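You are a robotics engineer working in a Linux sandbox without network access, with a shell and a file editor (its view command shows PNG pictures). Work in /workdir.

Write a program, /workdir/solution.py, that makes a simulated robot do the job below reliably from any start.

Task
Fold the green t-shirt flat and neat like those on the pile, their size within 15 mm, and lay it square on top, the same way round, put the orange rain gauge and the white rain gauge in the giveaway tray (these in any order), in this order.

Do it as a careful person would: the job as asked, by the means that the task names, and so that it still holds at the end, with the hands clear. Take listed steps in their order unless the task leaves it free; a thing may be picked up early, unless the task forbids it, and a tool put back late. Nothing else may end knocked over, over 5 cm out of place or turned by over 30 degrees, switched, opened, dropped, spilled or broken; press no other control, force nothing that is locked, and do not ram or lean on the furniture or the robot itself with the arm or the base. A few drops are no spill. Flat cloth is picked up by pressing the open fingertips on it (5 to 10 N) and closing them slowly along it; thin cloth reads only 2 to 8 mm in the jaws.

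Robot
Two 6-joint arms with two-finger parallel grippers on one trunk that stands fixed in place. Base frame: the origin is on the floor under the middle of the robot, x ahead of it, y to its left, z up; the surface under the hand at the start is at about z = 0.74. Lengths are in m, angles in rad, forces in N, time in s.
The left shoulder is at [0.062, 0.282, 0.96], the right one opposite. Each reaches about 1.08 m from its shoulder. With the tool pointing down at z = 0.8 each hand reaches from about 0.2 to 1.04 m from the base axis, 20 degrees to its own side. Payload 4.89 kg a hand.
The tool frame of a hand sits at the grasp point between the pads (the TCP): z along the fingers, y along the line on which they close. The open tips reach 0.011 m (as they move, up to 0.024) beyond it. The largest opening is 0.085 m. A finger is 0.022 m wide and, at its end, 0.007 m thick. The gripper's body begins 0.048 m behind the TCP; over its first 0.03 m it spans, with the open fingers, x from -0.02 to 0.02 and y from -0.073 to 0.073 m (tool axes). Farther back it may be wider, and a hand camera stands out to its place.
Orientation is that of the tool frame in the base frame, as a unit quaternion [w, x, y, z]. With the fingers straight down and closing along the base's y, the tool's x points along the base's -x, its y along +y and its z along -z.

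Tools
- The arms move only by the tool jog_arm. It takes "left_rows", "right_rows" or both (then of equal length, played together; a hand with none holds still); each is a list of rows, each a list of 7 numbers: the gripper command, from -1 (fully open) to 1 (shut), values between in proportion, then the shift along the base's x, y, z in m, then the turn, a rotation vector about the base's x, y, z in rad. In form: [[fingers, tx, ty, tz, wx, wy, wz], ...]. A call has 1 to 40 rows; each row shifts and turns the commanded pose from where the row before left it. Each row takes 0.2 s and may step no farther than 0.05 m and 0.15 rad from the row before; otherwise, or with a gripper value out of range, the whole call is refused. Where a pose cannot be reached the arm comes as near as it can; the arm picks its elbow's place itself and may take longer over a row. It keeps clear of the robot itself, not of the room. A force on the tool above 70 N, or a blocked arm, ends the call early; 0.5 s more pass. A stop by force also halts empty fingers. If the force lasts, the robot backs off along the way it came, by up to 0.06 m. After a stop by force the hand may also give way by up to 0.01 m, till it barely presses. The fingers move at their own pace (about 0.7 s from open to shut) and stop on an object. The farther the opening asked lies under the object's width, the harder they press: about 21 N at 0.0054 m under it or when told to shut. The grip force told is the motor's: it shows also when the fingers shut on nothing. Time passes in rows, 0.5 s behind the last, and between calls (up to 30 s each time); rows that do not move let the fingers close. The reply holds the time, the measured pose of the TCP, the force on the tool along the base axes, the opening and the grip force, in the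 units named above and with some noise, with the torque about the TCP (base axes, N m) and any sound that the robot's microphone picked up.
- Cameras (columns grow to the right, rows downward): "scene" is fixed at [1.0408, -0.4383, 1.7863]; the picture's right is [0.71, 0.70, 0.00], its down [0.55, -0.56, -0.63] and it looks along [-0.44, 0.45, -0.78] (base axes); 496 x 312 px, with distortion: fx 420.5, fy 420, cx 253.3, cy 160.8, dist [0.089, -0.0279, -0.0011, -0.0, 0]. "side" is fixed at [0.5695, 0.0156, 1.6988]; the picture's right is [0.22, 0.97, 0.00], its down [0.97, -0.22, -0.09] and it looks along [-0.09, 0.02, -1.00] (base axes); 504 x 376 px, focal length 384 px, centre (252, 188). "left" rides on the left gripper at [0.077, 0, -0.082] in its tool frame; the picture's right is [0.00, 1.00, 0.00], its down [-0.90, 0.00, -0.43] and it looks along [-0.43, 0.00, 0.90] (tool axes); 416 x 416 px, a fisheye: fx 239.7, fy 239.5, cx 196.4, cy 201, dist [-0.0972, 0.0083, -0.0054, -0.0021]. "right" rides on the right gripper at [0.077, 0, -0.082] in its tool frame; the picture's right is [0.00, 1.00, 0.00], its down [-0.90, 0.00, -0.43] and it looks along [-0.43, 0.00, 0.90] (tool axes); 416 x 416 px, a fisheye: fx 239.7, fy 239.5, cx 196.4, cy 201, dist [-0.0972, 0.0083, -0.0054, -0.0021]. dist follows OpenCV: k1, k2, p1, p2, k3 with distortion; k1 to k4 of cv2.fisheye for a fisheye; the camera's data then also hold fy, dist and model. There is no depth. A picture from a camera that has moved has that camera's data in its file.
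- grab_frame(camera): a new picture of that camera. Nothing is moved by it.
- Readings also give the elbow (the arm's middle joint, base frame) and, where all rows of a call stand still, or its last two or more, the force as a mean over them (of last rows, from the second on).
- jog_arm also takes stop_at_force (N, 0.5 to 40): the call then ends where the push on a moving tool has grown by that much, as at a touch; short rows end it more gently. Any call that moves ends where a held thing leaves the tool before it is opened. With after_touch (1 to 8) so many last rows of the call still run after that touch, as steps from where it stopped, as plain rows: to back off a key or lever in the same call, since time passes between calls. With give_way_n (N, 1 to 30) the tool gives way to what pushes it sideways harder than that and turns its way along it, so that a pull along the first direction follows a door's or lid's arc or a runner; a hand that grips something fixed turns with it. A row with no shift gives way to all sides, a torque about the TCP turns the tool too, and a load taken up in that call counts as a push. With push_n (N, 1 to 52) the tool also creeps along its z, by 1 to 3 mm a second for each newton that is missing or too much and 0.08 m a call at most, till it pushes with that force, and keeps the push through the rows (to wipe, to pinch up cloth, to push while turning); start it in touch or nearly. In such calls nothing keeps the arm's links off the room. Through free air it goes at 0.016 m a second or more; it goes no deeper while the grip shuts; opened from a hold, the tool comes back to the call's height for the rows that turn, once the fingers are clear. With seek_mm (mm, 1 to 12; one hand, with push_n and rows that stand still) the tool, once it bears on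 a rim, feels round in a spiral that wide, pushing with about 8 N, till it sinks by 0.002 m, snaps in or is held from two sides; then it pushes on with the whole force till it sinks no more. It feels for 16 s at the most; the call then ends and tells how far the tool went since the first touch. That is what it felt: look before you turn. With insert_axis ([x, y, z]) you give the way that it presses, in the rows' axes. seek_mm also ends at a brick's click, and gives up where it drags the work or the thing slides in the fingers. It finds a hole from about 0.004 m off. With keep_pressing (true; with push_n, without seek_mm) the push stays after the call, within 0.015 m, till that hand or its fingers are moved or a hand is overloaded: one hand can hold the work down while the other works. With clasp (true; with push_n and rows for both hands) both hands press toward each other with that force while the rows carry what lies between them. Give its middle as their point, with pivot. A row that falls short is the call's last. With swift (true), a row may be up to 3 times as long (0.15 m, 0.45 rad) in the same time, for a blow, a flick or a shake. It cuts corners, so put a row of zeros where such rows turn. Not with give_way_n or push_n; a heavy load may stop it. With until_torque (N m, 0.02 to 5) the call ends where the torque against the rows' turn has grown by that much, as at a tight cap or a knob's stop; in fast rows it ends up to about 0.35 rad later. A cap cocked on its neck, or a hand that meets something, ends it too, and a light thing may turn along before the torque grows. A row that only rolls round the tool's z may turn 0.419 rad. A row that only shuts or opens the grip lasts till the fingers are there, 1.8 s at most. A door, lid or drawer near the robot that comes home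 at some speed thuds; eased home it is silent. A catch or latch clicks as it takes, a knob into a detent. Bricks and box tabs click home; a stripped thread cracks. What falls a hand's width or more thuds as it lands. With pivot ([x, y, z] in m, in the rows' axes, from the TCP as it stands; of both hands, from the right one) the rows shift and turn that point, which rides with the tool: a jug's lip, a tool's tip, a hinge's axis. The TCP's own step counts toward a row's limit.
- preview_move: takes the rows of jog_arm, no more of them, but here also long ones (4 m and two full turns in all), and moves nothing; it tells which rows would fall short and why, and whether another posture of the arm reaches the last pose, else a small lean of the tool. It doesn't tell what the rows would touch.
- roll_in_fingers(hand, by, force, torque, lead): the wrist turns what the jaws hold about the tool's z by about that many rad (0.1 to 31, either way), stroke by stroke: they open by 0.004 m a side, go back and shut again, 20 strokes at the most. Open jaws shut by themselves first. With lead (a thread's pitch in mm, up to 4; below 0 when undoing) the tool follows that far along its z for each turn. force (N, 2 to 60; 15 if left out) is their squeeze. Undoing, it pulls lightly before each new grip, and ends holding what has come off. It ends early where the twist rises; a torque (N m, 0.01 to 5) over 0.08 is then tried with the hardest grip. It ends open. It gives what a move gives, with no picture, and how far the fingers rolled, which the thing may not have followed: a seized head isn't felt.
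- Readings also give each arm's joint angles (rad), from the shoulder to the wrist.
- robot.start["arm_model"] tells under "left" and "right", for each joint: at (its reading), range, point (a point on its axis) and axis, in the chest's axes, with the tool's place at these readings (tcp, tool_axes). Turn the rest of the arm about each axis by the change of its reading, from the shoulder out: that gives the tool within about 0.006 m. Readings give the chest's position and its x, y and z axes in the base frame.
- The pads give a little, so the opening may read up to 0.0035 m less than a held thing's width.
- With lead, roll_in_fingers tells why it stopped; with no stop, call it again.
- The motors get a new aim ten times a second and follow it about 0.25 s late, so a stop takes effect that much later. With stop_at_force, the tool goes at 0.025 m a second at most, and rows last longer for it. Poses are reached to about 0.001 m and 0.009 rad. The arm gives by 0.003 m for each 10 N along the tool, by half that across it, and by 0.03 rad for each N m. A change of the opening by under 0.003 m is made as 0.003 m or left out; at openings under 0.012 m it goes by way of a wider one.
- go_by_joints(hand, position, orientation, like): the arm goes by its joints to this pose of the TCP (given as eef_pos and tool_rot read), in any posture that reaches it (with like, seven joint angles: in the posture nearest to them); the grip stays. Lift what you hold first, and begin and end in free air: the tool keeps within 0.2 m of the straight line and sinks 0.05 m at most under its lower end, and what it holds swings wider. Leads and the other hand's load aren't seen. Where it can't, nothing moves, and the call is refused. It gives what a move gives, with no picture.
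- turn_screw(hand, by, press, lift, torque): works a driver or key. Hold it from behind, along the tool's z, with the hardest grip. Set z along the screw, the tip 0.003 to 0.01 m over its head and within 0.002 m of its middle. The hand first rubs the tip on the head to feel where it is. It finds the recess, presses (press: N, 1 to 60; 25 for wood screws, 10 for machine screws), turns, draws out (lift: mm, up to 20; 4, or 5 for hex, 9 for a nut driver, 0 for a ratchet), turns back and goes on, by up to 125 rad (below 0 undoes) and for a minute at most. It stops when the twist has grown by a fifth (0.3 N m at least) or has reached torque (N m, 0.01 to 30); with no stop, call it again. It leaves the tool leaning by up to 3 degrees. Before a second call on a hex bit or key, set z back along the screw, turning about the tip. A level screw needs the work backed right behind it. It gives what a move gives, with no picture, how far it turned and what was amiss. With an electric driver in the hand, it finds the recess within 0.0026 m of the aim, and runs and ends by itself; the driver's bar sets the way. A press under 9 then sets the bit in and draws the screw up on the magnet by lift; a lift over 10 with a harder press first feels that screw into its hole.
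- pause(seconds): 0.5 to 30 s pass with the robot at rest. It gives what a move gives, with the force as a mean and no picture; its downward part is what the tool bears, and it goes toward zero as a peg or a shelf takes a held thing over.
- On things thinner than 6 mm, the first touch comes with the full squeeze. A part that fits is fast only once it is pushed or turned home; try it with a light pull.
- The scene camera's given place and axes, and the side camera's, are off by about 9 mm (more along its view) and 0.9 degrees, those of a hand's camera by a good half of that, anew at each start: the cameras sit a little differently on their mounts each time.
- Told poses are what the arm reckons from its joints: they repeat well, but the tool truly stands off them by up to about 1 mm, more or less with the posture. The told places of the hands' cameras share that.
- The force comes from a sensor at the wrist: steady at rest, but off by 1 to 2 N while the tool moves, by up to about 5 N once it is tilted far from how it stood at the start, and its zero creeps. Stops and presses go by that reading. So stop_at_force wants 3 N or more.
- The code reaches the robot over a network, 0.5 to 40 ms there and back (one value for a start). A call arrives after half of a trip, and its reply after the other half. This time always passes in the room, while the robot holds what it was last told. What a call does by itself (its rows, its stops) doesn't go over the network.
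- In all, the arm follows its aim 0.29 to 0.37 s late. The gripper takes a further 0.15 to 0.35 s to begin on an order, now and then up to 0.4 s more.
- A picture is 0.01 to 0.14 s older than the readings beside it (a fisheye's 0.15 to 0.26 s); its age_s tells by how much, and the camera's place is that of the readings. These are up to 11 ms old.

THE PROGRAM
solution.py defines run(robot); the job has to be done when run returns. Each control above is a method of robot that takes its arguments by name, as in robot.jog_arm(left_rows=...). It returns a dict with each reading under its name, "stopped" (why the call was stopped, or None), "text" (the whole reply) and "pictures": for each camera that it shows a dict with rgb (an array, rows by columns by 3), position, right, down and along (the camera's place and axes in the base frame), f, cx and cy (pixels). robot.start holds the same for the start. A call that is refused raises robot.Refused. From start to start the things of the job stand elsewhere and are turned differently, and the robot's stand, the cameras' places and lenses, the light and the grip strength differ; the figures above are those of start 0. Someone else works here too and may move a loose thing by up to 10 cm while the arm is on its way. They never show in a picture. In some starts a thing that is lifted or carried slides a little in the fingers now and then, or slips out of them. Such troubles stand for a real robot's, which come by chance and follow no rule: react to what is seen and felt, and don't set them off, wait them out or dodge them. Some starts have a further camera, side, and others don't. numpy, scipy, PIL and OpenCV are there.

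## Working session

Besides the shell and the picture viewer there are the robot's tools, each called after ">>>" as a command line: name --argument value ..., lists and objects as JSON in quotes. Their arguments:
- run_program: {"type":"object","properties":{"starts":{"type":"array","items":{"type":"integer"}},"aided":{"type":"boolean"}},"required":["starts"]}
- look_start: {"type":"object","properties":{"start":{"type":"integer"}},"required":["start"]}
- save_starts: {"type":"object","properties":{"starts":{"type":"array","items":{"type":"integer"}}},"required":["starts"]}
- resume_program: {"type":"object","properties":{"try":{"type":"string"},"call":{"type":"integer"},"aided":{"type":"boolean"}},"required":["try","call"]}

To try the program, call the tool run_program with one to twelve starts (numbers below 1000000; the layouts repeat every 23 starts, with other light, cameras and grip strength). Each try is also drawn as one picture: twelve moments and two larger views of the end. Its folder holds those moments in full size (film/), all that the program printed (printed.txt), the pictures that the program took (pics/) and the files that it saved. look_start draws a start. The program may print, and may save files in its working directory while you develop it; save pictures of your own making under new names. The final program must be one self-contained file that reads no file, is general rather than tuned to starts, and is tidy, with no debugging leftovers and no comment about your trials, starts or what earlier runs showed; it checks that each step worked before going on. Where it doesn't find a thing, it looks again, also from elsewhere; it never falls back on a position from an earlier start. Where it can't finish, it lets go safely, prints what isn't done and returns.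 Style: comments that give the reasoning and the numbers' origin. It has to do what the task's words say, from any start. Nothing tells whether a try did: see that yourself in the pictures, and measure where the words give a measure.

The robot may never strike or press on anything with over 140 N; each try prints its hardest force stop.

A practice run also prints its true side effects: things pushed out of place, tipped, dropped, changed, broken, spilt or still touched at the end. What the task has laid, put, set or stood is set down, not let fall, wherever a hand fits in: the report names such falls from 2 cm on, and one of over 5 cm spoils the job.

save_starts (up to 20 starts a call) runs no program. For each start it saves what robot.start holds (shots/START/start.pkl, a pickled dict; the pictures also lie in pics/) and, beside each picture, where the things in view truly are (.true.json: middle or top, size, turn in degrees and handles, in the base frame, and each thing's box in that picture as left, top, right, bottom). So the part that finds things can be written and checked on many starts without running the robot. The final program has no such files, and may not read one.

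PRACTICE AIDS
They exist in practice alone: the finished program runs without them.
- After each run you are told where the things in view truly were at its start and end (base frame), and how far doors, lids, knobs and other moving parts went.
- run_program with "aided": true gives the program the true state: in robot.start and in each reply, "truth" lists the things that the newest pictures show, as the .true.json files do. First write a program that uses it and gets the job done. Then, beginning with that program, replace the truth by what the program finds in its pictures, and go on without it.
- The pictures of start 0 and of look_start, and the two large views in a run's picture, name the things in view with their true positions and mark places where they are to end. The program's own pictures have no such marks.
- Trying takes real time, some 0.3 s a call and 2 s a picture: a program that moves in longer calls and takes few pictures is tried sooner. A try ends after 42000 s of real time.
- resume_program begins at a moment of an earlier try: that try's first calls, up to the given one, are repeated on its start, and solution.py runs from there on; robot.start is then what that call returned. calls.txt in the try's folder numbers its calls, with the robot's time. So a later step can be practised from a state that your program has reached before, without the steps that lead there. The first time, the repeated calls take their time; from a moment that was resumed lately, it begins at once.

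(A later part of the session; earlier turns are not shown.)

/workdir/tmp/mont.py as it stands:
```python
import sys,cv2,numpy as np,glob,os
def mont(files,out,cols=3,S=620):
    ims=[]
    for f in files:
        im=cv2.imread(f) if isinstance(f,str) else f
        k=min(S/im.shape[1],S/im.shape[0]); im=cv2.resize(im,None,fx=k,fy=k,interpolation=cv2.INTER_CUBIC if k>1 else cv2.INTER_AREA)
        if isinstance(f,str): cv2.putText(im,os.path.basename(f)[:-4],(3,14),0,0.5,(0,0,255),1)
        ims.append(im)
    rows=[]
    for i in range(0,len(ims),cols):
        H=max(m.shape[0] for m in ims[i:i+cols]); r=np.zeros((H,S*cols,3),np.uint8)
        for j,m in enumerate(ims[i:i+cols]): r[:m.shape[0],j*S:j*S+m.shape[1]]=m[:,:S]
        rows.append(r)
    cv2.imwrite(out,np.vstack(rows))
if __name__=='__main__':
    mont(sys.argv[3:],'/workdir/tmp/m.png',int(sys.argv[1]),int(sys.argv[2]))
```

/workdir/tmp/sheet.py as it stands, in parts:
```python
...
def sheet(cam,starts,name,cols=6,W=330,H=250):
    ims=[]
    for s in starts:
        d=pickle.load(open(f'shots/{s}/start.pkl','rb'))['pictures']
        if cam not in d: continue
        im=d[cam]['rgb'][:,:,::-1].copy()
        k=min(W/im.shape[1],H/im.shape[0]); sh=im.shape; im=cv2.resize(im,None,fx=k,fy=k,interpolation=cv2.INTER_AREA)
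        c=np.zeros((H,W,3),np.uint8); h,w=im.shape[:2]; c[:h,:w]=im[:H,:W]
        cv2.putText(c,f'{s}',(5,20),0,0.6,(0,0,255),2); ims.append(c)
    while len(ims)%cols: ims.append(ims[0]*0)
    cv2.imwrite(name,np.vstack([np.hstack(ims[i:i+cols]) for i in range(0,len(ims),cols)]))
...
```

>>> run_program --starts '[0,1,2,3,4,5,6,7,8,9,10,11]' --aided true

```text
start 0: the program ran to its end; ended at 8 s after 6 calls; force stops 0; side effects: none; picture: runs/005_start0/film.png
truly, at the start (base frame, m): green t-shirt middle [0.683, -0.087, 0.766], its own corners (two of the hem, then the upper outer ends) [[0.625, -0.099, 0.746], [0.659, -0.058, 0.742], [0.687, -0.122, 0.741], [0.709, 0.057, 0.747]], the middle of its top edge [0.73, -0.057, 0.742], 21% lying open; orange rain gauge middle [0.677, 0.161, 0.788], turned 152.0 degrees; giveaway tray top [0.5, 0.247, 0.744], turned -96.0 degrees; white rain gauge middle [0.75, 0.267, 0.788], turned 128.0 degrees; giveaway tray middle [0.5, 0.247, 0.76], turned -96.0 degrees; folded green t-shirt middle [0.652, -0.527, 0.792], turned -67.0 degrees; folded green t-shirt middle [0.655, -0.521, 0.771], turned -66.0 degrees; folded green t-shirt middle [0.653, -0.528, 0.75], turned -69.0 degrees
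truly, at the end (base frame, m): green t-shirt middle [0.683, -0.087, 0.766], its own corners (two of the hem, then the upper outer ends) [[0.625, -0.099, 0.746], [0.659, -0.058, 0.742], [0.687, -0.122, 0.741], [0.709, 0.057, 0.747]], the middle of its top edge [0.73, -0.057, 0.742], 21% lying open; orange rain gauge middle [0.677, 0.161, 0.788], turned 152.0 degrees; giveaway tray top [0.5, 0.247, 0.744], turned -96.0 degrees; white rain gauge middle [0.75, 0.267, 0.788], turned 128.0 degrees
1798913335.8495526 1798913342.0385892

start 1: the program ran to its end; ended at 7 s after 6 calls; force stops 0; side effects: none; picture: runs/005_start1/film.png
truly, at the start (base frame, m): green t-shirt middle [0.564, -0.247, 0.766], its own corners (two of the hem, then the upper outer ends) [[0.516, -0.283, 0.746], [0.53, -0.231, 0.742], [0.581, -0.277, 0.741], [0.526, -0.106, 0.747]], the middle of its top edge [0.593, -0.2, 0.742], 20% lying open; orange rain gauge middle [0.585, 0.081, 0.788], turned 155.0 degrees; giveaway tray top [0.419, 0.156, 0.744], turned -102.0 degrees; white rain gauge middle [0.734, 0.2, 0.788], turned -2.0 degrees; giveaway tray middle [0.419, 0.156, 0.76], turned -102.0 degrees; folded green t-shirt middle [0.507, -0.614, 0.792], turned -94.0 degrees
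truly, at the end (base frame, m): green t-shirt middle [0.564, -0.247, 0.766], its own corners (two of the hem, then the upper outer ends) [[0.516, -0.283, 0.746], [0.53, -0.231, 0.742], [0.581, -0.277, 0.741], [0.526, -0.106, 0.747]], the middle of its top edge [0.593, -0.2, 0.742], 20% lying open; orange rain gauge middle [0.585, 0.081, 0.788], turned 155.0 degrees; giveaway tray top [0.419, 0.156, 0.744], turned -102.0 degrees; white rain gauge middle [0.734, 0.2, 0.788], turned -2.0 degrees
1798913336.6596198 1798913342.8522904

start 2: the program ran to its end; ended at 7 s after 6 calls; force stops 0; side effects: none; picture: runs/005_start2/film.png
truly, at the start (base frame, m): green t-shirt middle [0.826, -0.377, 0.766], its own corners (two of the hem, then the upper outer ends) [[0.784, -0.418, 0.746], [0.791, -0.365, 0.742], [0.848, -0.404, 0.741], [0.771, -0.241, 0.747]], the middle of its top edge [0.849, -0.326, 0.742], 20% lying open; orange rain gauge middle [0.942, 0.064, 0.788], turned -45.0 degrees; giveaway tray top [0.768, 0.021, 0.744], turned -89.0 degrees; white rain gauge middle [0.899, -0.088, 0.788], turned -13.0 degrees; giveaway tray middle [0.768, 0.021, 0.76], turned -89.0 degrees
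truly, at the end (base frame, m): green t-shirt middle [0.826, -0.377, 0.766], its own corners (two of the hem, then the upper outer ends) [[0.784, -0.418, 0.746], [0.791, -0.365, 0.742], [0.848, -0.404, 0.741], [0.771, -0.241, 0.747]], the middle of its top edge [0.849, -0.326, 0.742], 20% lying open; orange rain gauge middle [0.942, 0.064, 0.788], turned -45.0 degrees; giveaway tray top [0.768, 0.021, 0.744], turned -89.0 degrees; white rain gauge middle [0.899, -0.088, 0.788], turned -13.0 degrees
1798913350.654827 1798913356.1971126

start 3: the program ran to its end; ended at 8 s after 6 calls; force stops 0; side effects: none; picture: runs/005_start3/film.png
truly, at the start (base frame, m): green t-shirt middle [0.64, -0.207, 0.766], its own corners (two of the hem, then the upper outer ends) [[0.592, -0.243, 0.746], [0.606, -0.191, 0.742], [0.658, -0.236, 0.741], [0.601, -0.066, 0.747]], the middle of its top edge [0.669, -0.159, 0.742], 20% lying open; orange rain gauge middle [0.77, 0.05, 0.788], turned -114.0 degrees; giveaway tray top [0.524, 0.135, 0.744], turned -73.0 degrees; white rain gauge middle [0.667, 0.138, 0.788], turned 42.0 degrees; giveaway tray middle [0.524, 0.135, 0.76], turned -73.0 degrees
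truly, at the end (base frame, m): green t-shirt middle [0.64, -0.207, 0.766], its own corners (two of the hem, then the upper outer ends) [[0.592, -0.243, 0.746], [0.606, -0.191, 0.742], [0.658, -0.236, 0.741], [0.601, -0.066, 0.747]], the middle of its top edge [0.669, -0.159, 0.742], 20% lying open; orange rain gauge middle [0.77, 0.05, 0.788], turned -114.0 degrees; giveaway tray top [0.524, 0.135, 0.744], turned -73.0 degrees; white rain gauge middle [0.667, 0.138, 0.788], turned 42.0 degrees
1798913352.4336815 1798913358.4199307

start 4: the program ran to its end; ended at 7 s after 6 calls; force stops 0; side effects: none; picture: runs/005_start4/film.png
truly, at the start (base frame, m): green t-shirt middle [0.611, -0.26, 0.766], its own corners (two of the hem, then the upper outer ends) [[0.565, -0.298, 0.746], [0.576, -0.246, 0.742], [0.63, -0.29, 0.741], [0.567, -0.121, 0.747]], the middle of its top edge [0.638, -0.212, 0.742], 20% lying open; orange rain gauge middle [0.793, 0.041, 0.788], turned -130.0 degrees; giveaway tray top [0.519, 0.157, 0.744], turned -72.0 degrees; white rain gauge middle [0.776, 0.196, 0.788], turned -39.0 degrees; giveaway tray middle [0.519, 0.157, 0.76], turned -72.0 degrees; folded green t-shirt middle [0.692, -0.654, 0.792], turned -109.0 degrees
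truly, at the end (base frame, m): green t-shirt middle [0.611, -0.26, 0.766], its own corners (two of the hem, then the upper outer ends) [[0.565, -0.298, 0.746], [0.576, -0.246, 0.742], [0.63, -0.29, 0.741], [0.567, -0.121, 0.747]], the middle of its top edge [0.638, -0.212, 0.742], 20% lying open; orange rain gauge middle [0.793, 0.041, 0.788], turned -130.0 degrees; giveaway tray top [0.519, 0.157, 0.744], turned -72.0 degrees; white rain gauge middle [0.776, 0.196, 0.788], turned -39.0 degrees
1798913350.2482393 1798913355.5460808

start 5: the program ran to its end; ended at 10 s after 6 calls; force stops 0; side effects: none; picture: runs/005_start5/film.png
truly, at the start (base frame, m): green t-shirt middle [0.924, -0.192, 0.766], its own corners (two of the hem, then the upper outer ends) [[0.865, -0.201, 0.746], [0.901, -0.162, 0.742], [0.925, -0.227, 0.741], [0.957, -0.05, 0.747]], the middle of its top edge [0.972, -0.164, 0.742], 20% lying open; orange rain gauge middle [0.752, 0.37, 0.788], turned -165.0 degrees; giveaway tray top [0.766, 0.077, 0.744], turned -77.0 degrees; white rain gauge middle [0.922, 0.323, 0.788], turned -155.0 degrees
truly, at the end (base frame, m): green t-shirt middle [0.924, -0.192, 0.766], its own corners (two of the hem, then the upper outer ends) [[0.865, -0.201, 0.746], [0.901, -0.162, 0.742], [0.925, -0.227, 0.741], [0.957, -0.05, 0.747]], the middle of its top edge [0.972, -0.164, 0.742], 20% lying open; orange rain gauge middle [0.752, 0.37, 0.788], turned -165.0 degrees; giveaway tray top [0.766, 0.077, 0.744], turned -77.0 degrees; white rain gauge middle [0.922, 0.323, 0.788], turned -155.0 degrees
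1798913350.756951 1798913357.7083678

start 6: the program ran to its end; ended at 7 s after 6 calls; force stops 0; side effects: none; picture: runs/005_start6/film.png
truly, at the start (base frame, m): green t-shirt middle [0.551, -0.252, 0.766], its own corners (two of the hem, then the upper outer ends) [[0.492, -0.261, 0.746], [0.528, -0.222, 0.742], [0.552, -0.287, 0.741], [0.584, -0.11, 0.747]], the middle of its top edge [0.599, -0.224, 0.742], 20% lying open; orange rain gauge middle [0.674, -0.049, 0.788], turned 91.0 degrees; giveaway tray top [0.452, 0.109, 0.744], turned -96.0 degrees; white rain gauge middle [0.619, 0.255, 0.788], turned 57.0 degrees; giveaway tray middle [0.452, 0.109, 0.76], turned -96.0 degrees; brochure box middle [0.895, 0.32, 0.785], turned -86.0 degrees; folded green t-shirt middle [0.483, -0.556, 0.792], turned -97.0 degrees; sticker box middle [0.895, 0.1, 0.765], turned -97.0 degrees; folded green t-shirt middle [0.487, -0.556, 0.771], turned -96.0 degrees
truly, at the end (base frame, m): green t-shirt middle [0.551, -0.252, 0.766], its own corners (two of the hem, then the upper outer ends) [[0.492, -0.261, 0.746], [0.528, -0.222, 0.742], [0.552, -0.287, 0.741], [0.584, -0.11, 0.747]], the middle of its top edge [0.599, -0.224, 0.742], 20% lying open; orange rain gauge middle [0.674, -0.049, 0.788], turned 91.0 degrees; giveaway tray top [0.452, 0.109, 0.744], turned -96.0 degrees; white rain gauge middle [0.619, 0.255, 0.788], turned 57.0 degrees
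1798913336.1361763 1798913342.433604

start 7: the program ran to its end; ended at 7 s after 6 calls; force stops 0; side effects: none; picture: runs/005_start7/film.png
truly, at the start (base frame, m): green t-shirt middle [0.602, -0.242, 0.766], its own corners (two of the hem, then the upper outer ends) [[0.559, -0.283, 0.746], [0.567, -0.23, 0.742], [0.623, -0.27, 0.741], [0.55, -0.106, 0.747]], the middle of its top edge [0.626, -0.192, 0.742], 20% lying open; orange rain gauge middle [0.621, 0.075, 0.788], turned 48.0 degrees; giveaway tray top [0.47, 0.036, 0.744], turned -98.0 degrees; white rain gauge middle [0.797, 0.162, 0.788], turned 124.0 degrees; folded green t-shirt middle [0.596, -0.582, 0.792], turned -110.0 degrees; folded green t-shirt middle [0.602, -0.582, 0.771], turned -109.0 degrees; folded green t-shirt middle [0.594, -0.583, 0.75], turned -112.0 degrees; giveaway tray middle [0.47, 0.036, 0.76], turned -98.0 degrees
truly, at the end (base frame, m): green t-shirt middle [0.602, -0.242, 0.766], its own corners (two of the hem, then the upper outer ends) [[0.559, -0.283, 0.746], [0.567, -0.23, 0.742], [0.623, -0.27, 0.741], [0.55, -0.106, 0.747]], the middle of its top edge [0.626, -0.192, 0.742], 20% lying open; orange rain gauge middle [0.621, 0.075, 0.788], turned 48.0 degrees; giveaway tray top [0.47, 0.036, 0.744], turned -98.0 degrees; white rain gauge middle [0.797, 0.162, 0.788], turned 124.0 degrees
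1798913336.2496603 1798913342.1133912

start 8: the program ran to its end; ended at 8 s after 6 calls; force stops 0; side effects: none; picture: runs/005_start8/film.png
truly, at the start (base frame, m): green t-shirt middle [0.48, -0.209, 0.766], its own corners (two of the hem, then the upper outer ends) [[0.425, -0.232, 0.746], [0.451, -0.185, 0.742], [0.489, -0.243, 0.741], [0.479, -0.063, 0.747]], the middle of its top edge [0.52, -0.171, 0.742], 20% lying open; orange rain gauge middle [0.666, -0.016, 0.788], turned -6.0 degrees; giveaway tray top [0.501, 0.221, 0.744], turned 179.0 degrees; white rain gauge middle [0.566, -0.039, 0.788], turned 158.0 degrees; giveaway tray middle [0.501, 0.221, 0.76], turned 179.0 degrees; brochure box middle [0.845, 0.27, 0.785], turned -86.0 degrees; sticker box middle [0.845, 0.05, 0.765], turned -97.0 degrees
truly, at the end (base frame, m): green t-shirt middle [0.48, -0.209, 0.766], its own corners (two of the hem, then the upper outer ends) [[0.425, -0.232, 0.746], [0.451, -0.185, 0.742], [0.489, -0.243, 0.741], [0.479, -0.063, 0.747]], the middle of its top edge [0.52, -0.171, 0.742], 20% lying open; orange rain gauge middle [0.666, -0.016, 0.788], turned -6.0 degrees; giveaway tray top [0.501, 0.221, 0.744], turned 179.0 degrees; white rain gauge middle [0.566, -0.039, 0.788], turned 158.0 degrees
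1798913335.058954 1798913341.4959552

start 9: the program ran to its end; ended at 7 s after 6 calls; force stops 0; side effects: none; picture: runs/005_start9/film.png
truly, at the start (base frame, m): green t-shirt middle [0.645, -0.23, 0.766], its own corners (two of the hem, then the upper outer ends) [[0.587, -0.245, 0.746], [0.619, -0.202, 0.742], [0.65, -0.264, 0.741], [0.663, -0.085, 0.747]], the middle of its top edge [0.689, -0.197, 0.742], 20% lying open; orange rain gauge middle [0.72, 0.089, 0.788], turned 66.0 degrees; giveaway tray top [0.486, 0.093, 0.744], turned -119.0 degrees; white rain gauge middle [0.527, 0.25, 0.788], turned 171.0 degrees; giveaway tray middle [0.486, 0.093, 0.76], turned -119.0 degrees
truly, at the end (base frame, m): green t-shirt middle [0.645, -0.23, 0.766], its own corners (two of the hem, then the upper outer ends) [[0.587, -0.245, 0.746], [0.619, -0.202, 0.742], [0.65, -0.264, 0.741], [0.663, -0.085, 0.747]], the middle of its top edge [0.689, -0.197, 0.742], 20% lying open; orange rain gauge middle [0.72, 0.089, 0.788], turned 66.0 degrees; giveaway tray top [0.486, 0.093, 0.744], turned -119.0 degrees; white rain gauge middle [0.527, 0.25, 0.788], turned 171.0 degrees
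1798913351.01763 1798913356.8189979

start 10: the program ran to its end; ended at 9 s after 6 calls; force stops 0; side effects: none; picture: runs/005_start10/film.png
truly, at the start (base frame, m): green t-shirt middle [0.453, 0.086, 0.766], its own corners (two of the hem, then the upper outer ends) [[0.405, 0.051, 0.746], [0.419, 0.102, 0.742], [0.47, 0.056, 0.741], [0.416, 0.228, 0.747]], the middle of its top edge [0.482, 0.133, 0.742], 20% lying open; orange rain gauge middle [0.525, 0.214, 0.788], turned -180.0 degrees; giveaway tray top [0.353, 0.317, 0.744], turned -111.0 degrees; white rain gauge middle [0.644, 0.336, 0.788], turned -29.0 degrees; giveaway tray middle [0.353, 0.317, 0.76], turned -111.0 degrees; brochure box middle [0.845, 0.57, 0.785], turned -86.0 degrees; folded green t-shirt middle [0.469, -0.315, 0.792], turned -69.0 degrees; sticker box middle [0.845, 0.35, 0.765], turned -97.0 degrees
truly, at the end (base frame, m): green t-shirt middle [0.453, 0.086, 0.766], its own corners (two of the hem, then the upper outer ends) [[0.405, 0.051, 0.746], [0.419, 0.102, 0.742], [0.47, 0.056, 0.741], [0.416, 0.228, 0.747]], the middle of its top edge [0.482, 0.133, 0.742], 20% lying open; orange rain gauge middle [0.525, 0.214, 0.788], turned -180.0 degrees; giveaway tray top [0.353, 0.317, 0.744], turned -111.0 degrees; white rain gauge middle [0.644, 0.336, 0.788], turned -29.0 degrees
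1798913337.16776 1798913344.5189233

start 11: the program ran to its end; ended at 8 s after 6 calls; force stops 0; side effects: none; picture: runs/005_start11/film.png
truly, at the start (base frame, m): green t-shirt middle [0.657, -0.221, 0.766], its own corners (two of the hem, then the upper outer ends) [[0.603, -0.247, 0.746], [0.627, -0.199, 0.742], [0.669, -0.254, 0.741], [0.648, -0.075, 0.747]], the middle of its top edge [0.695, -0.18, 0.742], 20% lying open; orange rain gauge middle [0.778, 0.158, 0.788], turned 62.0 degrees; giveaway tray top [0.515, 0.236, 0.744], turned -109.0 degrees; white rain gauge middle [0.672, 0.306, 0.788], turned -33.0 degrees; giveaway tray middle [0.515, 0.236, 0.76], turned -109.0 degrees; folded green t-shirt middle [0.681, -0.502, 0.792], turned -69.0 degrees; folded green t-shirt middle [0.685, -0.496, 0.771], turned -67.0 degrees; folded green t-shirt middle [0.682, -0.502, 0.75], turned -70.0 degrees
truly, at the end (base frame, m): green t-shirt middle [0.657, -0.221, 0.766], its own corners (two of the hem, then the upper outer ends) [[0.603, -0.247, 0.746], [0.627, -0.199, 0.742], [0.669, -0.254, 0.741], [0.648, -0.075, 0.747]], the middle of its top edge [0.695, -0.18, 0.742], 20% lying open; orange rain gauge middle [0.778, 0.158, 0.788], turned 62.0 degrees; giveaway tray top [0.515, 0.236, 0.744], turned -109.0 degrees; white rain gauge middle [0.672, 0.306, 0.788], turned -33.0 degrees
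1798913349.0911322 1798913354.93735
```

>>> run_program --starts '[12,13,14,15,16,17,18,19,20,21,22]' --aided true

```text
start 12: the program ran to its end; ended at 9 s after 6 calls; force stops 0; side effects: none; picture: runs/006_start12/film.png
truly, at the start (base frame, m): green t-shirt middle [0.75, -0.275, 0.766], its own corners (two of the hem, then the upper outer ends) [[0.702, -0.309, 0.746], [0.717, -0.258, 0.742], [0.767, -0.305, 0.741], [0.717, -0.133, 0.747]], the middle of its top edge [0.781, -0.229, 0.742], 20% lying open; orange rain gauge middle [0.811, 0.266, 0.788], turned 112.0 degrees; giveaway tray top [0.607, 0.152, 0.744], turned -80.0 degrees; white rain gauge middle [0.776, -0.007, 0.788], turned 111.0 degrees
truly, at the end (base frame, m): green t-shirt middle [0.75, -0.275, 0.766], its own corners (two of the hem, then the upper outer ends) [[0.702, -0.309, 0.746], [0.717, -0.258, 0.742], [0.767, -0.305, 0.741], [0.717, -0.133, 0.747]], the middle of its top edge [0.781, -0.229, 0.742], 20% lying open; orange rain gauge middle [0.811, 0.266, 0.788], turned 112.0 degrees; giveaway tray top [0.607, 0.152, 0.744], turned -80.0 degrees; white rain gauge middle [0.776, -0.007, 0.788], turned 111.0 degrees
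1798913410.4811296 1798913416.697406

start 13: the program ran to its end; ended at 8 s after 6 calls; force stops 0; side effects: none; picture: runs/006_start13/film.png
truly, at the start (base frame, m): green t-shirt middle [0.7, -0.139, 0.766], its own corners (two of the hem, then the upper outer ends) [[0.658, -0.181, 0.746], [0.665, -0.128, 0.742], [0.722, -0.166, 0.741], [0.644, -0.004, 0.747]], the middle of its top edge [0.723, -0.088, 0.742], 20% lying open; orange rain gauge middle [0.876, 0.153, 0.788], turned 41.0 degrees; giveaway tray top [0.508, 0.248, 0.744], turned -82.0 degrees; white rain gauge middle [0.783, 0.224, 0.788], turned -50.0 degrees; giveaway tray middle [0.508, 0.248, 0.76], turned -82.0 degrees
truly, at the end (base frame, m): green t-shirt middle [0.7, -0.139, 0.766], its own corners (two of the hem, then the upper outer ends) [[0.658, -0.181, 0.746], [0.665, -0.128, 0.742], [0.722, -0.166, 0.741], [0.644, -0.004, 0.747]], the middle of its top edge [0.723, -0.088, 0.742], 20% lying open; orange rain gauge middle [0.876, 0.153, 0.788], turned 41.0 degrees; giveaway tray top [0.508, 0.248, 0.744], turned -82.0 degrees; white rain gauge middle [0.783, 0.224, 0.788], turned -50.0 degrees
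1798913397.8136418 1798913403.8790123

start 14: the program ran to its end; ended at 7 s after 6 calls; force stops 0; side effects: none; picture: runs/006_start14/film.png
truly, at the start (base frame, m): green t-shirt middle [0.557, -0.315, 0.766], its own corners (two of the hem, then the upper outer ends) [[0.499, -0.329, 0.746], [0.533, -0.287, 0.742], [0.562, -0.349, 0.741], [0.579, -0.17, 0.747]], the middle of its top edge [0.603, -0.283, 0.742], 21% lying open; orange rain gauge middle [0.699, 0.017, 0.788], turned 21.0 degrees; giveaway tray top [0.472, -0.028, 0.744], turned -143.0 degrees; white rain gauge middle [0.466, 0.199, 0.788], turned 102.0 degrees; giveaway tray middle [0.472, -0.028, 0.76], turned -143.0 degrees; folded green t-shirt middle [0.504, -0.647, 0.792], turned -68.0 degrees; folded green t-shirt middle [0.507, -0.641, 0.771], turned -66.0 degrees
truly, at the end (base frame, m): green t-shirt middle [0.557, -0.315, 0.766], its own corners (two of the hem, then the upper outer ends) [[0.499, -0.329, 0.746], [0.533, -0.287, 0.742], [0.562, -0.349, 0.741], [0.579, -0.17, 0.747]], the middle of its top edge [0.603, -0.283, 0.742], 21% lying open; orange rain gauge middle [0.699, 0.017, 0.788], turned 21.0 degrees; giveaway tray top [0.472, -0.028, 0.744], turned -143.0 degrees; white rain gauge middle [0.466, 0.199, 0.788], turned 102.0 degrees
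1798913398.777787 1798913404.0961244

start 15: the program ran to its end; ended at 8 s after 6 calls; force stops 0; side effects: none; picture: runs/006_start15/film.png
truly, at the start (base frame, m): green t-shirt middle [0.662, -0.185, 0.766], its own corners (two of the hem, then the upper outer ends) [[0.61, -0.216, 0.746], [0.63, -0.166, 0.742], [0.676, -0.217, 0.741], [0.64, -0.041, 0.747]], the middle of its top edge [0.696, -0.142, 0.742], 20% lying open; orange rain gauge middle [0.699, 0.237, 0.788], turned -10.0 degrees; giveaway tray top [0.68, 0.097, 0.744], turned 94.0 degrees; white rain gauge middle [0.602, 0.364, 0.788], turned 123.0 degrees; giveaway tray middle [0.68, 0.097, 0.76], turned 94.0 degrees
truly, at the end (base frame, m): green t-shirt middle [0.662, -0.185, 0.766], its own corners (two of the hem, then the upper outer ends) [[0.61, -0.216, 0.746], [0.63, -0.166, 0.742], [0.676, -0.217, 0.741], [0.64, -0.041, 0.747]], the middle of its top edge [0.696, -0.142, 0.742], 20% lying open; orange rain gauge middle [0.699, 0.237, 0.788], turned -10.0 degrees; giveaway tray top [0.68, 0.097, 0.744], turned 94.0 degrees; white rain gauge middle [0.602, 0.364, 0.788], turned 123.0 degrees
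1798913413.3379707 1798913419.517331

start 16: the program ran to its end; ended at 8 s after 6 calls; force stops 0; side effects: none; picture: runs/006_start16/film.png
truly, at the start (base frame, m): green t-shirt middle [0.561, -0.119, 0.766], its own corners (two of the hem, then the upper outer ends) [[0.502, -0.129, 0.746], [0.538, -0.089, 0.742], [0.563, -0.154, 0.741], [0.591, 0.024, 0.747]], the middle of its top edge [0.608, -0.09, 0.742], 20% lying open; orange rain gauge middle [0.534, 0.191, 0.788], turned 91.0 degrees; giveaway tray top [0.342, 0.243, 0.744], turned -90.0 degrees; white rain gauge middle [0.699, 0.253, 0.788], turned 66.0 degrees; giveaway tray middle [0.342, 0.243, 0.76], turned -90.0 degrees; brochure box middle [0.895, 0.42, 0.785], turned -86.0 degrees
truly, at the end (base frame, m): green t-shirt middle [0.561, -0.119, 0.766], its own corners (two of the hem, then the upper outer ends) [[0.502, -0.129, 0.746], [0.538, -0.089, 0.742], [0.563, -0.154, 0.741], [0.591, 0.024, 0.747]], the middle of its top edge [0.608, -0.09, 0.742], 20% lying open; orange rain gauge middle [0.534, 0.191, 0.788], turned 91.0 degrees; giveaway tray top [0.342, 0.243, 0.744], turned -90.0 degrees; white rain gauge middle [0.699, 0.253, 0.788], turned 66.0 degrees
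1798913398.5706277 1798913404.7171836

start 17: the program ran to its end; ended at 8 s after 6 calls; force stops 0; side effects: none; picture: runs/006_start17/film.png
truly, at the start (base frame, m): green t-shirt middle [0.518, -0.363, 0.766], its own corners (two of the hem, then the upper outer ends) [[0.468, -0.396, 0.746], [0.486, -0.345, 0.742], [0.534, -0.394, 0.741], [0.49, -0.22, 0.747]], the middle of its top edge [0.551, -0.318, 0.742], 20% lying open; orange rain gauge middle [0.696, 0.056, 0.788], turned 91.0 degrees; giveaway tray top [0.415, 0.051, 0.744], turned 144.0 degrees; white rain gauge middle [0.679, 0.145, 0.788], turned -158.0 degrees; giveaway tray middle [0.415, 0.051, 0.76], turned 144.0 degrees; brochure box middle [0.895, 0.22, 0.785], turned -86.0 degrees; sticker box middle [0.895, 0.0, 0.765], turned -97.0 degrees
truly, at the end (base frame, m): green t-shirt middle [0.518, -0.363, 0.766], its own corners (two of the hem, then the upper outer ends) [[0.468, -0.396, 0.746], [0.486, -0.345, 0.742], [0.534, -0.394, 0.741], [0.49, -0.22, 0.747]], the middle of its top edge [0.551, -0.318, 0.742], 20% lying open; orange rain gauge middle [0.696, 0.056, 0.788], turned 91.0 degrees; giveaway tray top [0.415, 0.051, 0.744], turned 144.0 degrees; white rain gauge middle [0.679, 0.145, 0.788], turned -158.0 degrees
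1798913399.7110834 1798913405.7719367

start 18: the program ran to its end; ended at 8 s after 6 calls; force stops 0; side effects: none; picture: runs/006_start18/film.png
truly, at the start (base frame, m): green t-shirt middle [0.531, -0.153, 0.766], its own corners (two of the hem, then the upper outer ends) [[0.479, -0.183, 0.746], [0.499, -0.133, 0.742], [0.544, -0.186, 0.741], [0.512, -0.009, 0.747]], the middle of its top edge [0.566, -0.111, 0.742], 20% lying open; orange rain gauge middle [0.603, 0.299, 0.788], turned -170.0 degrees; giveaway tray top [0.399, 0.202, 0.744], turned -102.0 degrees; white rain gauge middle [0.63, 0.109, 0.788], turned 149.0 degrees; giveaway tray middle [0.399, 0.202, 0.76], turned -102.0 degrees; brochure box middle [0.895, 0.42, 0.785], turned -86.0 degrees
truly, at the end (base frame, m): green t-shirt middle [0.531, -0.153, 0.766], its own corners (two of the hem, then the upper outer ends) [[0.479, -0.183, 0.746], [0.499, -0.133, 0.742], [0.544, -0.186, 0.741], [0.512, -0.009, 0.747]], the middle of its top edge [0.566, -0.111, 0.742], 20% lying open; orange rain gauge middle [0.603, 0.299, 0.788], turned -170.0 degrees; giveaway tray top [0.399, 0.202, 0.744], turned -102.0 degrees; white rain gauge middle [0.63, 0.109, 0.788], turned 149.0 degrees
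1798913412.2591133 1798913418.4139307

start 19: the program ran to its end; ended at 9 s after 6 calls; force stops 0; side effects: none; picture: runs/006_start19/film.png
truly, at the start (base frame, m): green t-shirt middle [0.951, -0.34, 0.766], its own corners (two of the hem, then the upper outer ends) [[0.909, -0.382, 0.746], [0.916, -0.329, 0.742], [0.973, -0.367, 0.741], [0.894, -0.205, 0.747]], the middle of its top edge [0.974, -0.289, 0.742], 20% lying open; orange rain gauge middle [0.792, 0.138, 0.788], turned -138.0 degrees; giveaway tray top [0.813, -0.059, 0.744], turned 168.0 degrees; white rain gauge middle [0.901, 0.107, 0.788], turned -134.0 degrees; giveaway tray middle [0.813, -0.059, 0.76], turned 168.0 degrees
truly, at the end (base frame, m): green t-shirt middle [0.951, -0.34, 0.766], its own corners (two of the hem, then the upper outer ends) [[0.909, -0.382, 0.746], [0.916, -0.329, 0.742], [0.973, -0.367, 0.741], [0.894, -0.205, 0.747]], the middle of its top edge [0.974, -0.289, 0.742], 20% lying open; orange rain gauge middle [0.792, 0.138, 0.788], turned -138.0 degrees; giveaway tray top [0.813, -0.059, 0.744], turned 168.0 degrees; white rain gauge middle [0.901, 0.107, 0.788], turned -134.0 degrees
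1798913412.3513937 1798913419.2133045

start 20: the program ran to its end; ended at 9 s after 6 calls; force stops 0; side effects: none; picture: runs/006_start20/film.png
truly, at the start (base frame, m): green t-shirt middle [0.891, 0.088, 0.766], its own corners (two of the hem, then the upper outer ends) [[0.841, 0.055, 0.746], [0.858, 0.106, 0.742], [0.907, 0.057, 0.741], [0.863, 0.231, 0.747]], the middle of its top edge [0.923, 0.133, 0.742], 20% lying open; orange rain gauge middle [0.773, 0.302, 0.788], turned 61.0 degrees; giveaway tray top [0.725, 0.464, 0.744], turned -90.0 degrees; white rain gauge middle [0.917, 0.445, 0.788], turned 84.0 degrees; giveaway tray middle [0.725, 0.464, 0.76], turned -90.0 degrees
truly, at the end (base frame, m): green t-shirt middle [0.891, 0.088, 0.766], its own corners (two of the hem, then the upper outer ends) [[0.841, 0.055, 0.746], [0.858, 0.106, 0.742], [0.907, 0.057, 0.741], [0.863, 0.231, 0.747]], the middle of its top edge [0.923, 0.133, 0.742], 20% lying open; orange rain gauge middle [0.773, 0.302, 0.788], turned 61.0 degrees; giveaway tray top [0.725, 0.464, 0.744], turned -90.0 degrees; white rain gauge middle [0.917, 0.445, 0.788], turned 84.0 degrees
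1798913399.513457 1798913406.1616638

start 21: the program ran to its end; ended at 8 s after 6 calls; force stops 0; side effects: none; picture: runs/006_start21/film.png
truly, at the start (base frame, m): green t-shirt middle [0.636, -0.271, 0.766], its own corners (two of the hem, then the upper outer ends) [[0.582, -0.296, 0.746], [0.606, -0.248, 0.742], [0.647, -0.304, 0.741], [0.63, -0.125, 0.747]], the middle of its top edge [0.675, -0.231, 0.742], 20% lying open; orange rain gauge middle [0.689, 0.325, 0.788], turned 70.0 degrees; giveaway tray top [0.559, 0.087, 0.744], turned -61.0 degrees; white rain gauge middle [0.695, 0.245, 0.788], turned 110.0 degrees; giveaway tray middle [0.559, 0.087, 0.76], turned -61.0 degrees
truly, at the end (base frame, m): green t-shirt middle [0.636, -0.271, 0.766], its own corners (two of the hem, then the upper outer ends) [[0.582, -0.296, 0.746], [0.606, -0.248, 0.742], [0.647, -0.304, 0.741], [0.63, -0.125, 0.747]], the middle of its top edge [0.675, -0.231, 0.742], 20% lying open; orange rain gauge middle [0.689, 0.325, 0.788], turned 70.0 degrees; giveaway tray top [0.559, 0.087, 0.744], turned -61.0 degrees; white rain gauge middle [0.695, 0.245, 0.788], turned 110.0 degrees
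1798913399.9536822 1798913405.9187343

start 22: the program ran to its end; ended at 9 s after 6 calls; force stops 0; side effects: none; picture: runs/006_start22/film.png
truly, at the start (base frame, m): green t-shirt middle [0.833, -0.377, 0.766], its own corners (two of the hem, then the upper outer ends) [[0.775, -0.389, 0.746], [0.809, -0.348, 0.742], [0.837, -0.412, 0.741], [0.859, -0.233, 0.747]], the middle of its top edge [0.88, -0.347, 0.742], 21% lying open; orange rain gauge middle [0.892, -0.004, 0.788], turned -154.0 degrees; giveaway tray top [0.729, -0.016, 0.744], turned 48.0 degrees; white rain gauge middle [0.789, 0.174, 0.788], turned 153.0 degrees
truly, at the end (base frame, m): green t-shirt middle [0.833, -0.377, 0.766], its own corners (two of the hem, then the upper outer ends) [[0.775, -0.389, 0.746], [0.809, -0.348, 0.742], [0.837, -0.412, 0.741], [0.859, -0.233, 0.747]], the middle of its top edge [0.88, -0.347, 0.742], 21% lying open; orange rain gauge middle [0.892, -0.004, 0.788], turned -154.0 degrees; giveaway tray top [0.729, -0.016, 0.744], turned 48.0 degrees; white rain gauge middle [0.789, 0.174, 0.788], turned 153.0 degrees
1798913411.2358518 1798913417.8096812
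```

```bash
cd /workdir; cat > tmp/cam.py <<'E'
import numpy as np,cv2
def project(c,P):
    d=np.asarray(P,float)-c['position']; x=d@np.array(c['right']);y=d@np.array(c['down']);z=d@np.array(c['along'])
    fy=c.get('fy',c['f'])
    if c.get('model')=='fisheye':
        r=np.hypot(x,y)+1e-12; th=np.arctan2(r,z); k=c['dist']; t2=th*th
        td=th*(1+t2*(k[0]+t2*(k[1]+t2*(k[2]+t2*k[3])))); ok=th<1.0
        u,v=x/r*td,y/r*td
    else:
        ok=z>0.05; u,v=x/z,y/z
        if 'dist' in c:
            k=c['dist']; r2=u*u+v*v; ok&=r2<1.5; f=1+k[0]*r2+k[1]*r2**2+k[4]*r2**3
            u,v=u*f+2*k[2]*u*v+k[3]*(r2+2*u*u),v*f+k[2]*(r2+2*v*v)+2*k[3]*u*v
    return np.where(ok,c['cx']+c['f']*u,-9),np.where(ok,c['cy']+fy*v,-9)
def top(c,x0,x1,y0,y1,z,res):
    X,Y=np.meshgrid(np.arange(x1,x0,-res),np.arange(y1,y0,-res),indexing='ij')
    u,v=project(c,np.stack([X,Y,np.full_like(X,z)],-1))
    return cv2.remap(c['rgb'],u.astype('f4'),v.astype('f4'),cv2.INTER_LINEAR)
E
cat > tmp/a.py <<'E'
import pickle,glob,sys; sys.path.insert(0,'/workdir/tmp')
from cam import *
ims=[]
for s in range(23):
    o=pickle.load(open(glob.glob(f'/workdir/runs/00[56]_start{s}/out.pkl')[0],'rb'))
    res=0.005
    A=top(o[2]['pictures']['right'],0.1,1.35,-1.1,0.9,0.74,res);B=top(o[3]['pictures']['left'],0.1,1.35,-1.1,0.9,0.74,res);C=top(o[1]['pictures']['right'],0.1,1.35,-1.1,0.9,0.74,res)
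    A[:,:180]=B[:,:180]; A[:,280:]=C[:,280:]; A=A[:,:,::-1].copy()
    for y,col in((0.42,(0,0,255)),(-0.42,(255,0,0))): cv2.circle(A,(int((0.9-y)/res),int((1.35-0.06)/res)),int(0.92/res),col,1)
    cv2.putText(A,str(s),(3,240),0,0.6,(0,255,255),2); ims.append(A[:250,:400])
    P={(t['centre'][2]):t for r in o for t in r['truth'] if t['name'].startswith('folded')}
    print(s,[(t['centre'],t['yaw']) for k,t in sorted(P.items())][-1:])
ims+=[ims[0]*0]*2
cv2.imwrite('/workdir/tmp/m.png',np.vstack([np.hstack(ims[i:i+5]) for i in range(0,25,5)]))
E
python3 tmp/a.py
```

```text
0 [([0.652, -0.527, 0.792], -67.0)]
1 [([0.507, -0.614, 0.792], -94.0)]
2 [([0.861, -0.694, 0.792], -117.0)]
3 [([0.644, -0.696, 0.792], -64.0)]
4 [([0.692, -0.654, 0.792], -109.0)]
5 [([0.931, -0.56, 0.792], -93.0)]
6 [([0.483, -0.556, 0.792], -97.0)]
7 [([0.596, -0.582, 0.792], -110.0)]
8 [([0.466, -0.72, 0.792], -67.0)]
9 [([0.573, -0.649, 0.792], -74.0)]
10 [([0.469, -0.315, 0.792], -69.0)]
11 [([0.681, -0.502, 0.792], -69.0)]
12 [([0.627, -0.779, 0.792], -90.0)]
13 [([0.65, -0.494, 0.792], -105.0)]
14 [([0.504, -0.647, 0.792], -68.0)]
15 [([0.676, -0.47, 0.792], -62.0)]
16 [([0.54, -0.501, 0.792], -112.0)]
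17 [([0.572, -0.772, 0.792], -101.0)]
18 [([0.437, -0.553, 0.792], -82.0)]
19 [([0.926, -0.691, 0.792], -71.0)]
20 []
21 [([0.54, -0.673, 0.792], -82.0)]
22 [([0.803, -0.723, 0.792], -109.0)]
```

View /workdir/tmp/m.png

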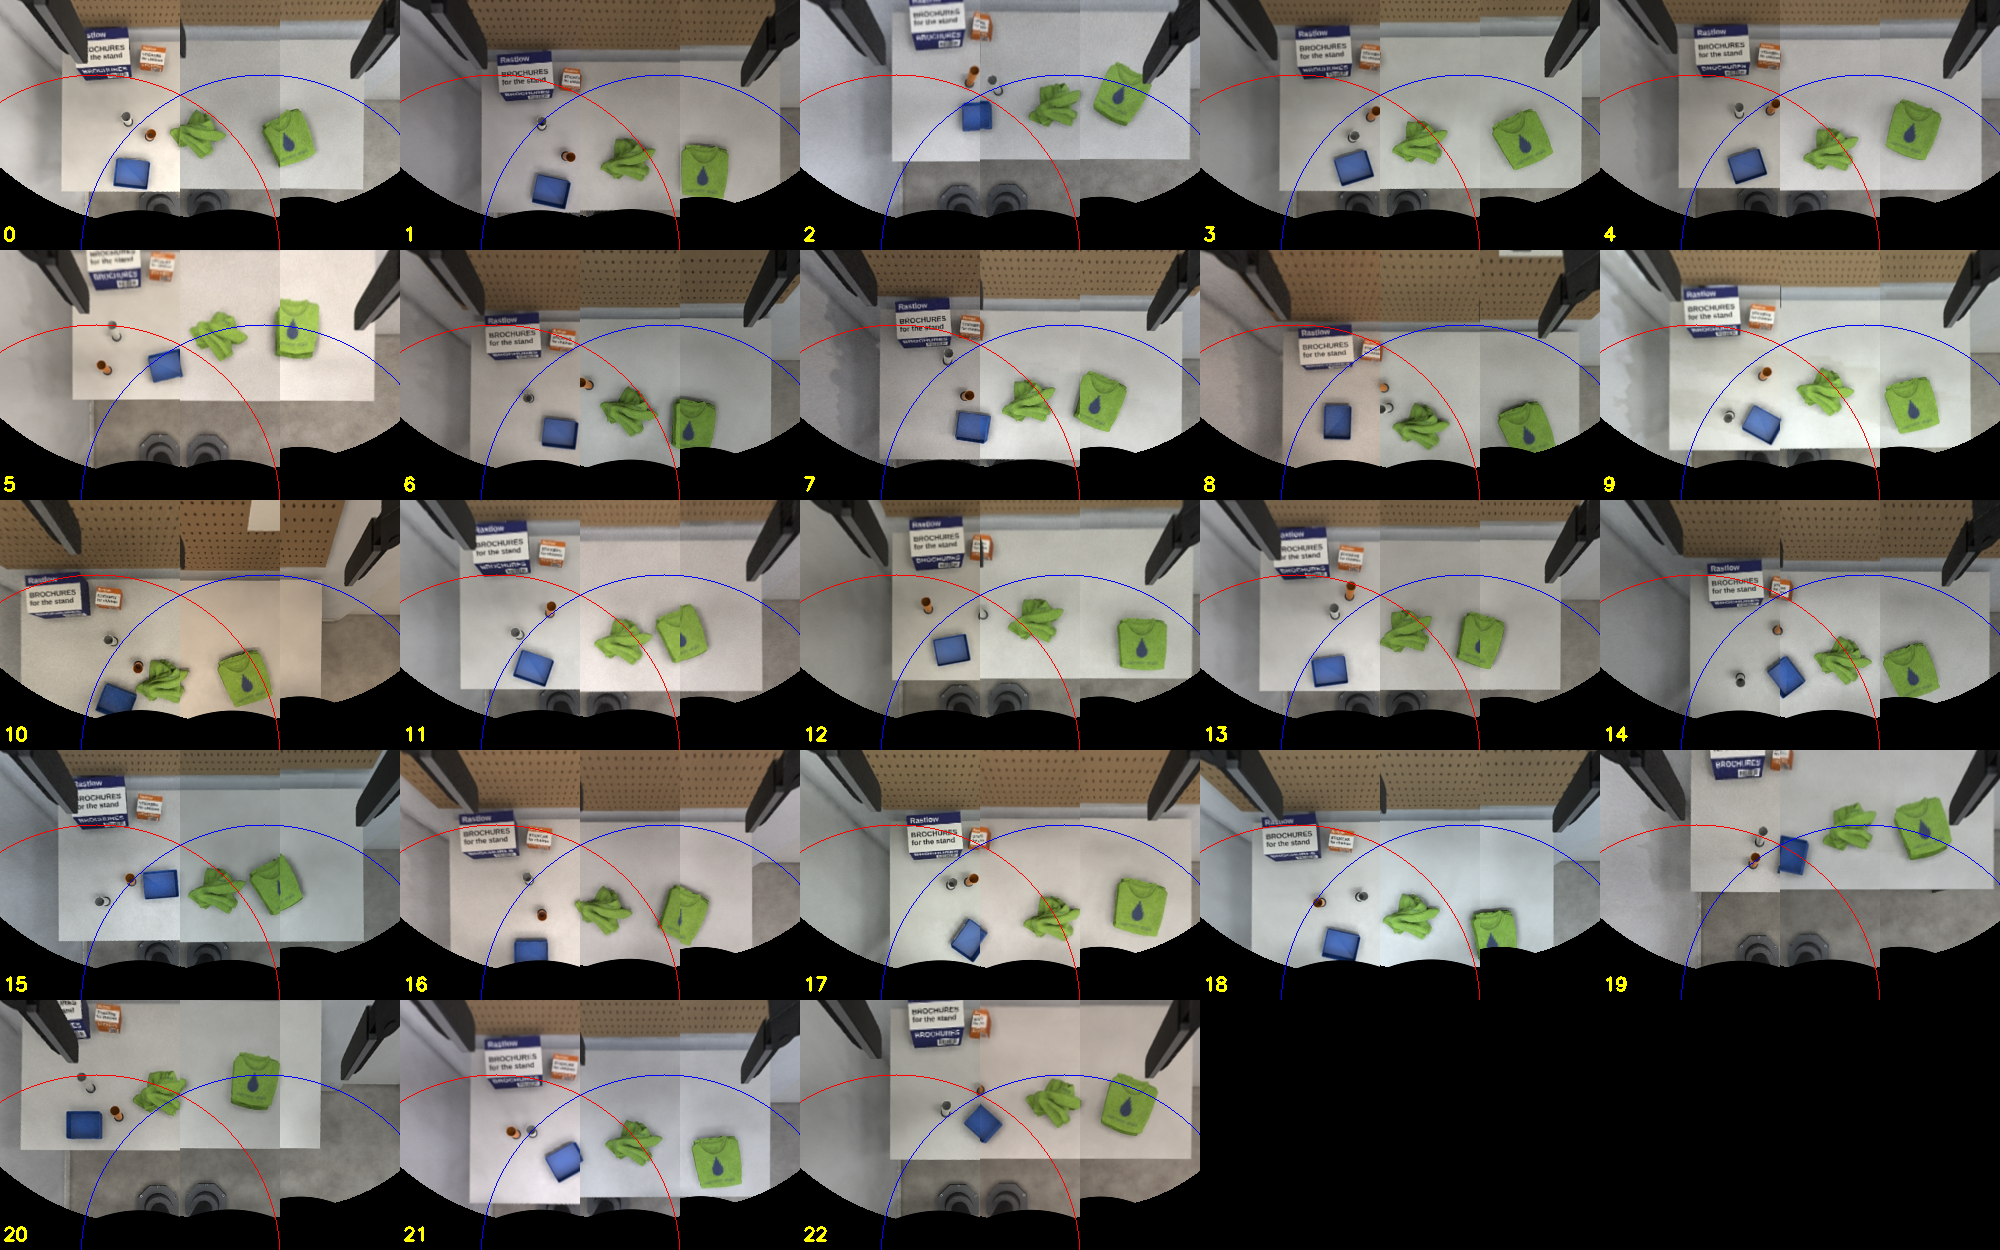

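```bash
cd /workdir; mkdir -p dev
cat > dev/base.py <<'E'
import time
import cv2
import numpy as np
from scipy.spatial.transform import Rotation, Slerp

HANDS = ("left", "right")
SIDE = {"left": 1.0, "right": -1.0}
OTHER = {"left": "right", "right": "left"}
UP = np.array([0.0, 0.0, 1.0])
MAX_OPENING = 0.085
ROW_TIME = 0.2

# Arm geometry, read off robot.start["arm_model"].
BASE = {h: np.array([0.06, 0.42 * SIDE[h], 0.96]) for h in HANDS}
UPPER_ARM, FOREARM, WRIST_OFFSET, WRIST_LINK, TOOL_LENGTH = 0.425, 0.392, 0.134, 0.1, 0.242
JOINT_LOW = np.array([-2.967, -1.658, 0.035, -1.152, -2.967, -3.054])
JOINT_HIGH = np.array([2.967, 1.955, 2.862, 4.765, 2.967, 3.054])
FINGERS_DOWN = Rotation.from_quat([0, 1, 0, 0])


def unit(v):
    v = np.asarray(v, float)
    return v / (np.linalg.norm(v) + 1e-12)


def heading(angle):
    return np.array([np.cos(angle), np.sin(angle)])


def angle_of(v):
    return float(np.arctan2(v[1], v[0]))


def wrap(angle):
    return (angle + np.pi) % (2 * np.pi) - np.pi


def at(xy, z):
    return np.array([xy[0], xy[1], z], float)


def tool_rotation(yaw, lean=0.0, toward=0.0):
    """Fingers down, turned by yaw, then leaned so that they point `lean` rad toward a heading."""
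    axis = np.array([np.sin(toward), -np.cos(toward), 0.0])
    return Rotation.from_rotvec(axis * lean) * Rotation.from_euler("z", yaw) * FINGERS_DOWN


def arm_posture(hand, position, rotation, flipped=False):
    """Joint angles and (elbow, wrist, wrist end) of the elbow-up posture, or None if out of reach."""
    side, axes = SIDE[hand], rotation.as_matrix()
    end = position - TOOL_LENGTH * axes[:, 2] - BASE[hand]
    radius = np.hypot(end[0], end[1])
    if radius < WRIST_OFFSET + 0.02:
        return None
    pan = angle_of(end) + side * np.arcsin(WRIST_OFFSET / radius)
    out, across = at(heading(pan), 0), at(heading(pan + np.pi / 2), 0)
    link = unit(np.cross(axes[:, 2], across)) * (-1 if flipped else 1)
    wrist = end - WRIST_LINK * link
    r, z = wrist @ out, wrist[2]
    cosine = (r * r + z * z - UPPER_ARM ** 2 - FOREARM ** 2) / (2 * UPPER_ARM * FOREARM)
    if abs(cosine) > 1:
        return None
    bend = np.arccos(cosine)
    lift = np.arctan2(r, z) - np.arctan2(FOREARM * np.sin(bend), UPPER_ARM + FOREARM * cosine)
    pitch = np.arctan2(-link[2], link @ out)
    q4 = (lift + bend - pitch + 1.35) % (2 * np.pi) - 1.35
    q5 = wrap(np.pi / 2 + side * np.arctan2(axes[:, 2] @ across, axes[:, 2] @ np.cross(across, link)))
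    q6 = side * np.arctan2(-axes[:, 1] @ link, -axes[:, 0] @ link)
    joints = np.array([-side * pan, lift, bend, q4, q5, q6])
    elbow = UPPER_ARM * (np.sin(lift) * out + np.cos(lift) * UP)
    return joints, BASE[hand] + np.array([elbow, r * out + z * UP, end])
E
cat > tmp/a.py <<'E'
import sys,pickle; sys.path.insert(0,'/workdir/dev')
from base import *
np.set_printoptions(precision=3,suppress=True,linewidth=200)
d=pickle.load(open('/workdir/shots/0/start.pkl','rb'))
rng=np.random.default_rng(0)
for h in HANDS:
    m=d['arm_model'][h]
    for k in range(6):
        dq=rng.uniform(-0.7,0.7,7); dq[2]=0; dq[6]*=3
        if k>3: dq[5]-=3
        R=Rotation.from_matrix(np.array(m['tool_axes']).T); p=np.array(m['tcp'])
        for j in range(6,-1,-1):
            r=Rotation.from_rotvec(np.array(m['axis'][j])*dq[j]); p=r.apply(p-m['point'][j])+m['point'][j]; R=r*R
        q=np.delete(m['at']+dq,2)
        print(h,q,arm_posture(h,p+[0,0,0.96],R,k>3)[0]-q)
E
python3 tmp/a.py
```

```text
left [ 0.174 -0.123  0.902  2.216  2.148  0.43 ] [ 0.  0. -0.  0.  0.  0.]
left [ 0.304  0.261  2.021  1.081  2.071 -1.976] [ 0. -0.  0.  0. -0.  0.]
left [ 0.304 -0.254  1.637  1.497  1.462 -1.999] [ 0. -0.  0.  0. -0.  0.]
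left [-0.543  0.439  1.74   1.615  2.266  2.002] [ 0. -0.  0.  0. -0. -0.]
left [ 0.242  0.41   1.423  1.267 -1.12   0.089] [-0. -0. -0. -0. -0.  0.]
left [-0.283  0.18   2.186  1.578 -1.33  -0.766] [-0. -0.  0. -0. -0.  0.]
right [ 0.309 -0.039  2.264  1.524  1.743 -1.572] [-0.  0.  0.  0. -0.  0.]
right [ 0.642  0.59   2.245  1.288  1.341 -1.293] [ 0.  0.  0.  0. -0.  0.]
right [ 0.107  0.602  1.091  1.772  1.149 -1.543] [ 0.  0. -0. -0.  0.  0.]
right [ 0.289 -0.094  1.297  2.525  1.382 -1.481] [ 0.  0. -0. -0.  0.  0.]
right [ 0.357  0.786  2.355  1.906 -1.534  0.68 ] [ 0. -0. -0. -0.  0.  0.]
right [ 0.87   0.816  2.079  1.902 -1.388  1.376] [ 0. -0. -0. -0.  0.  0.]
```

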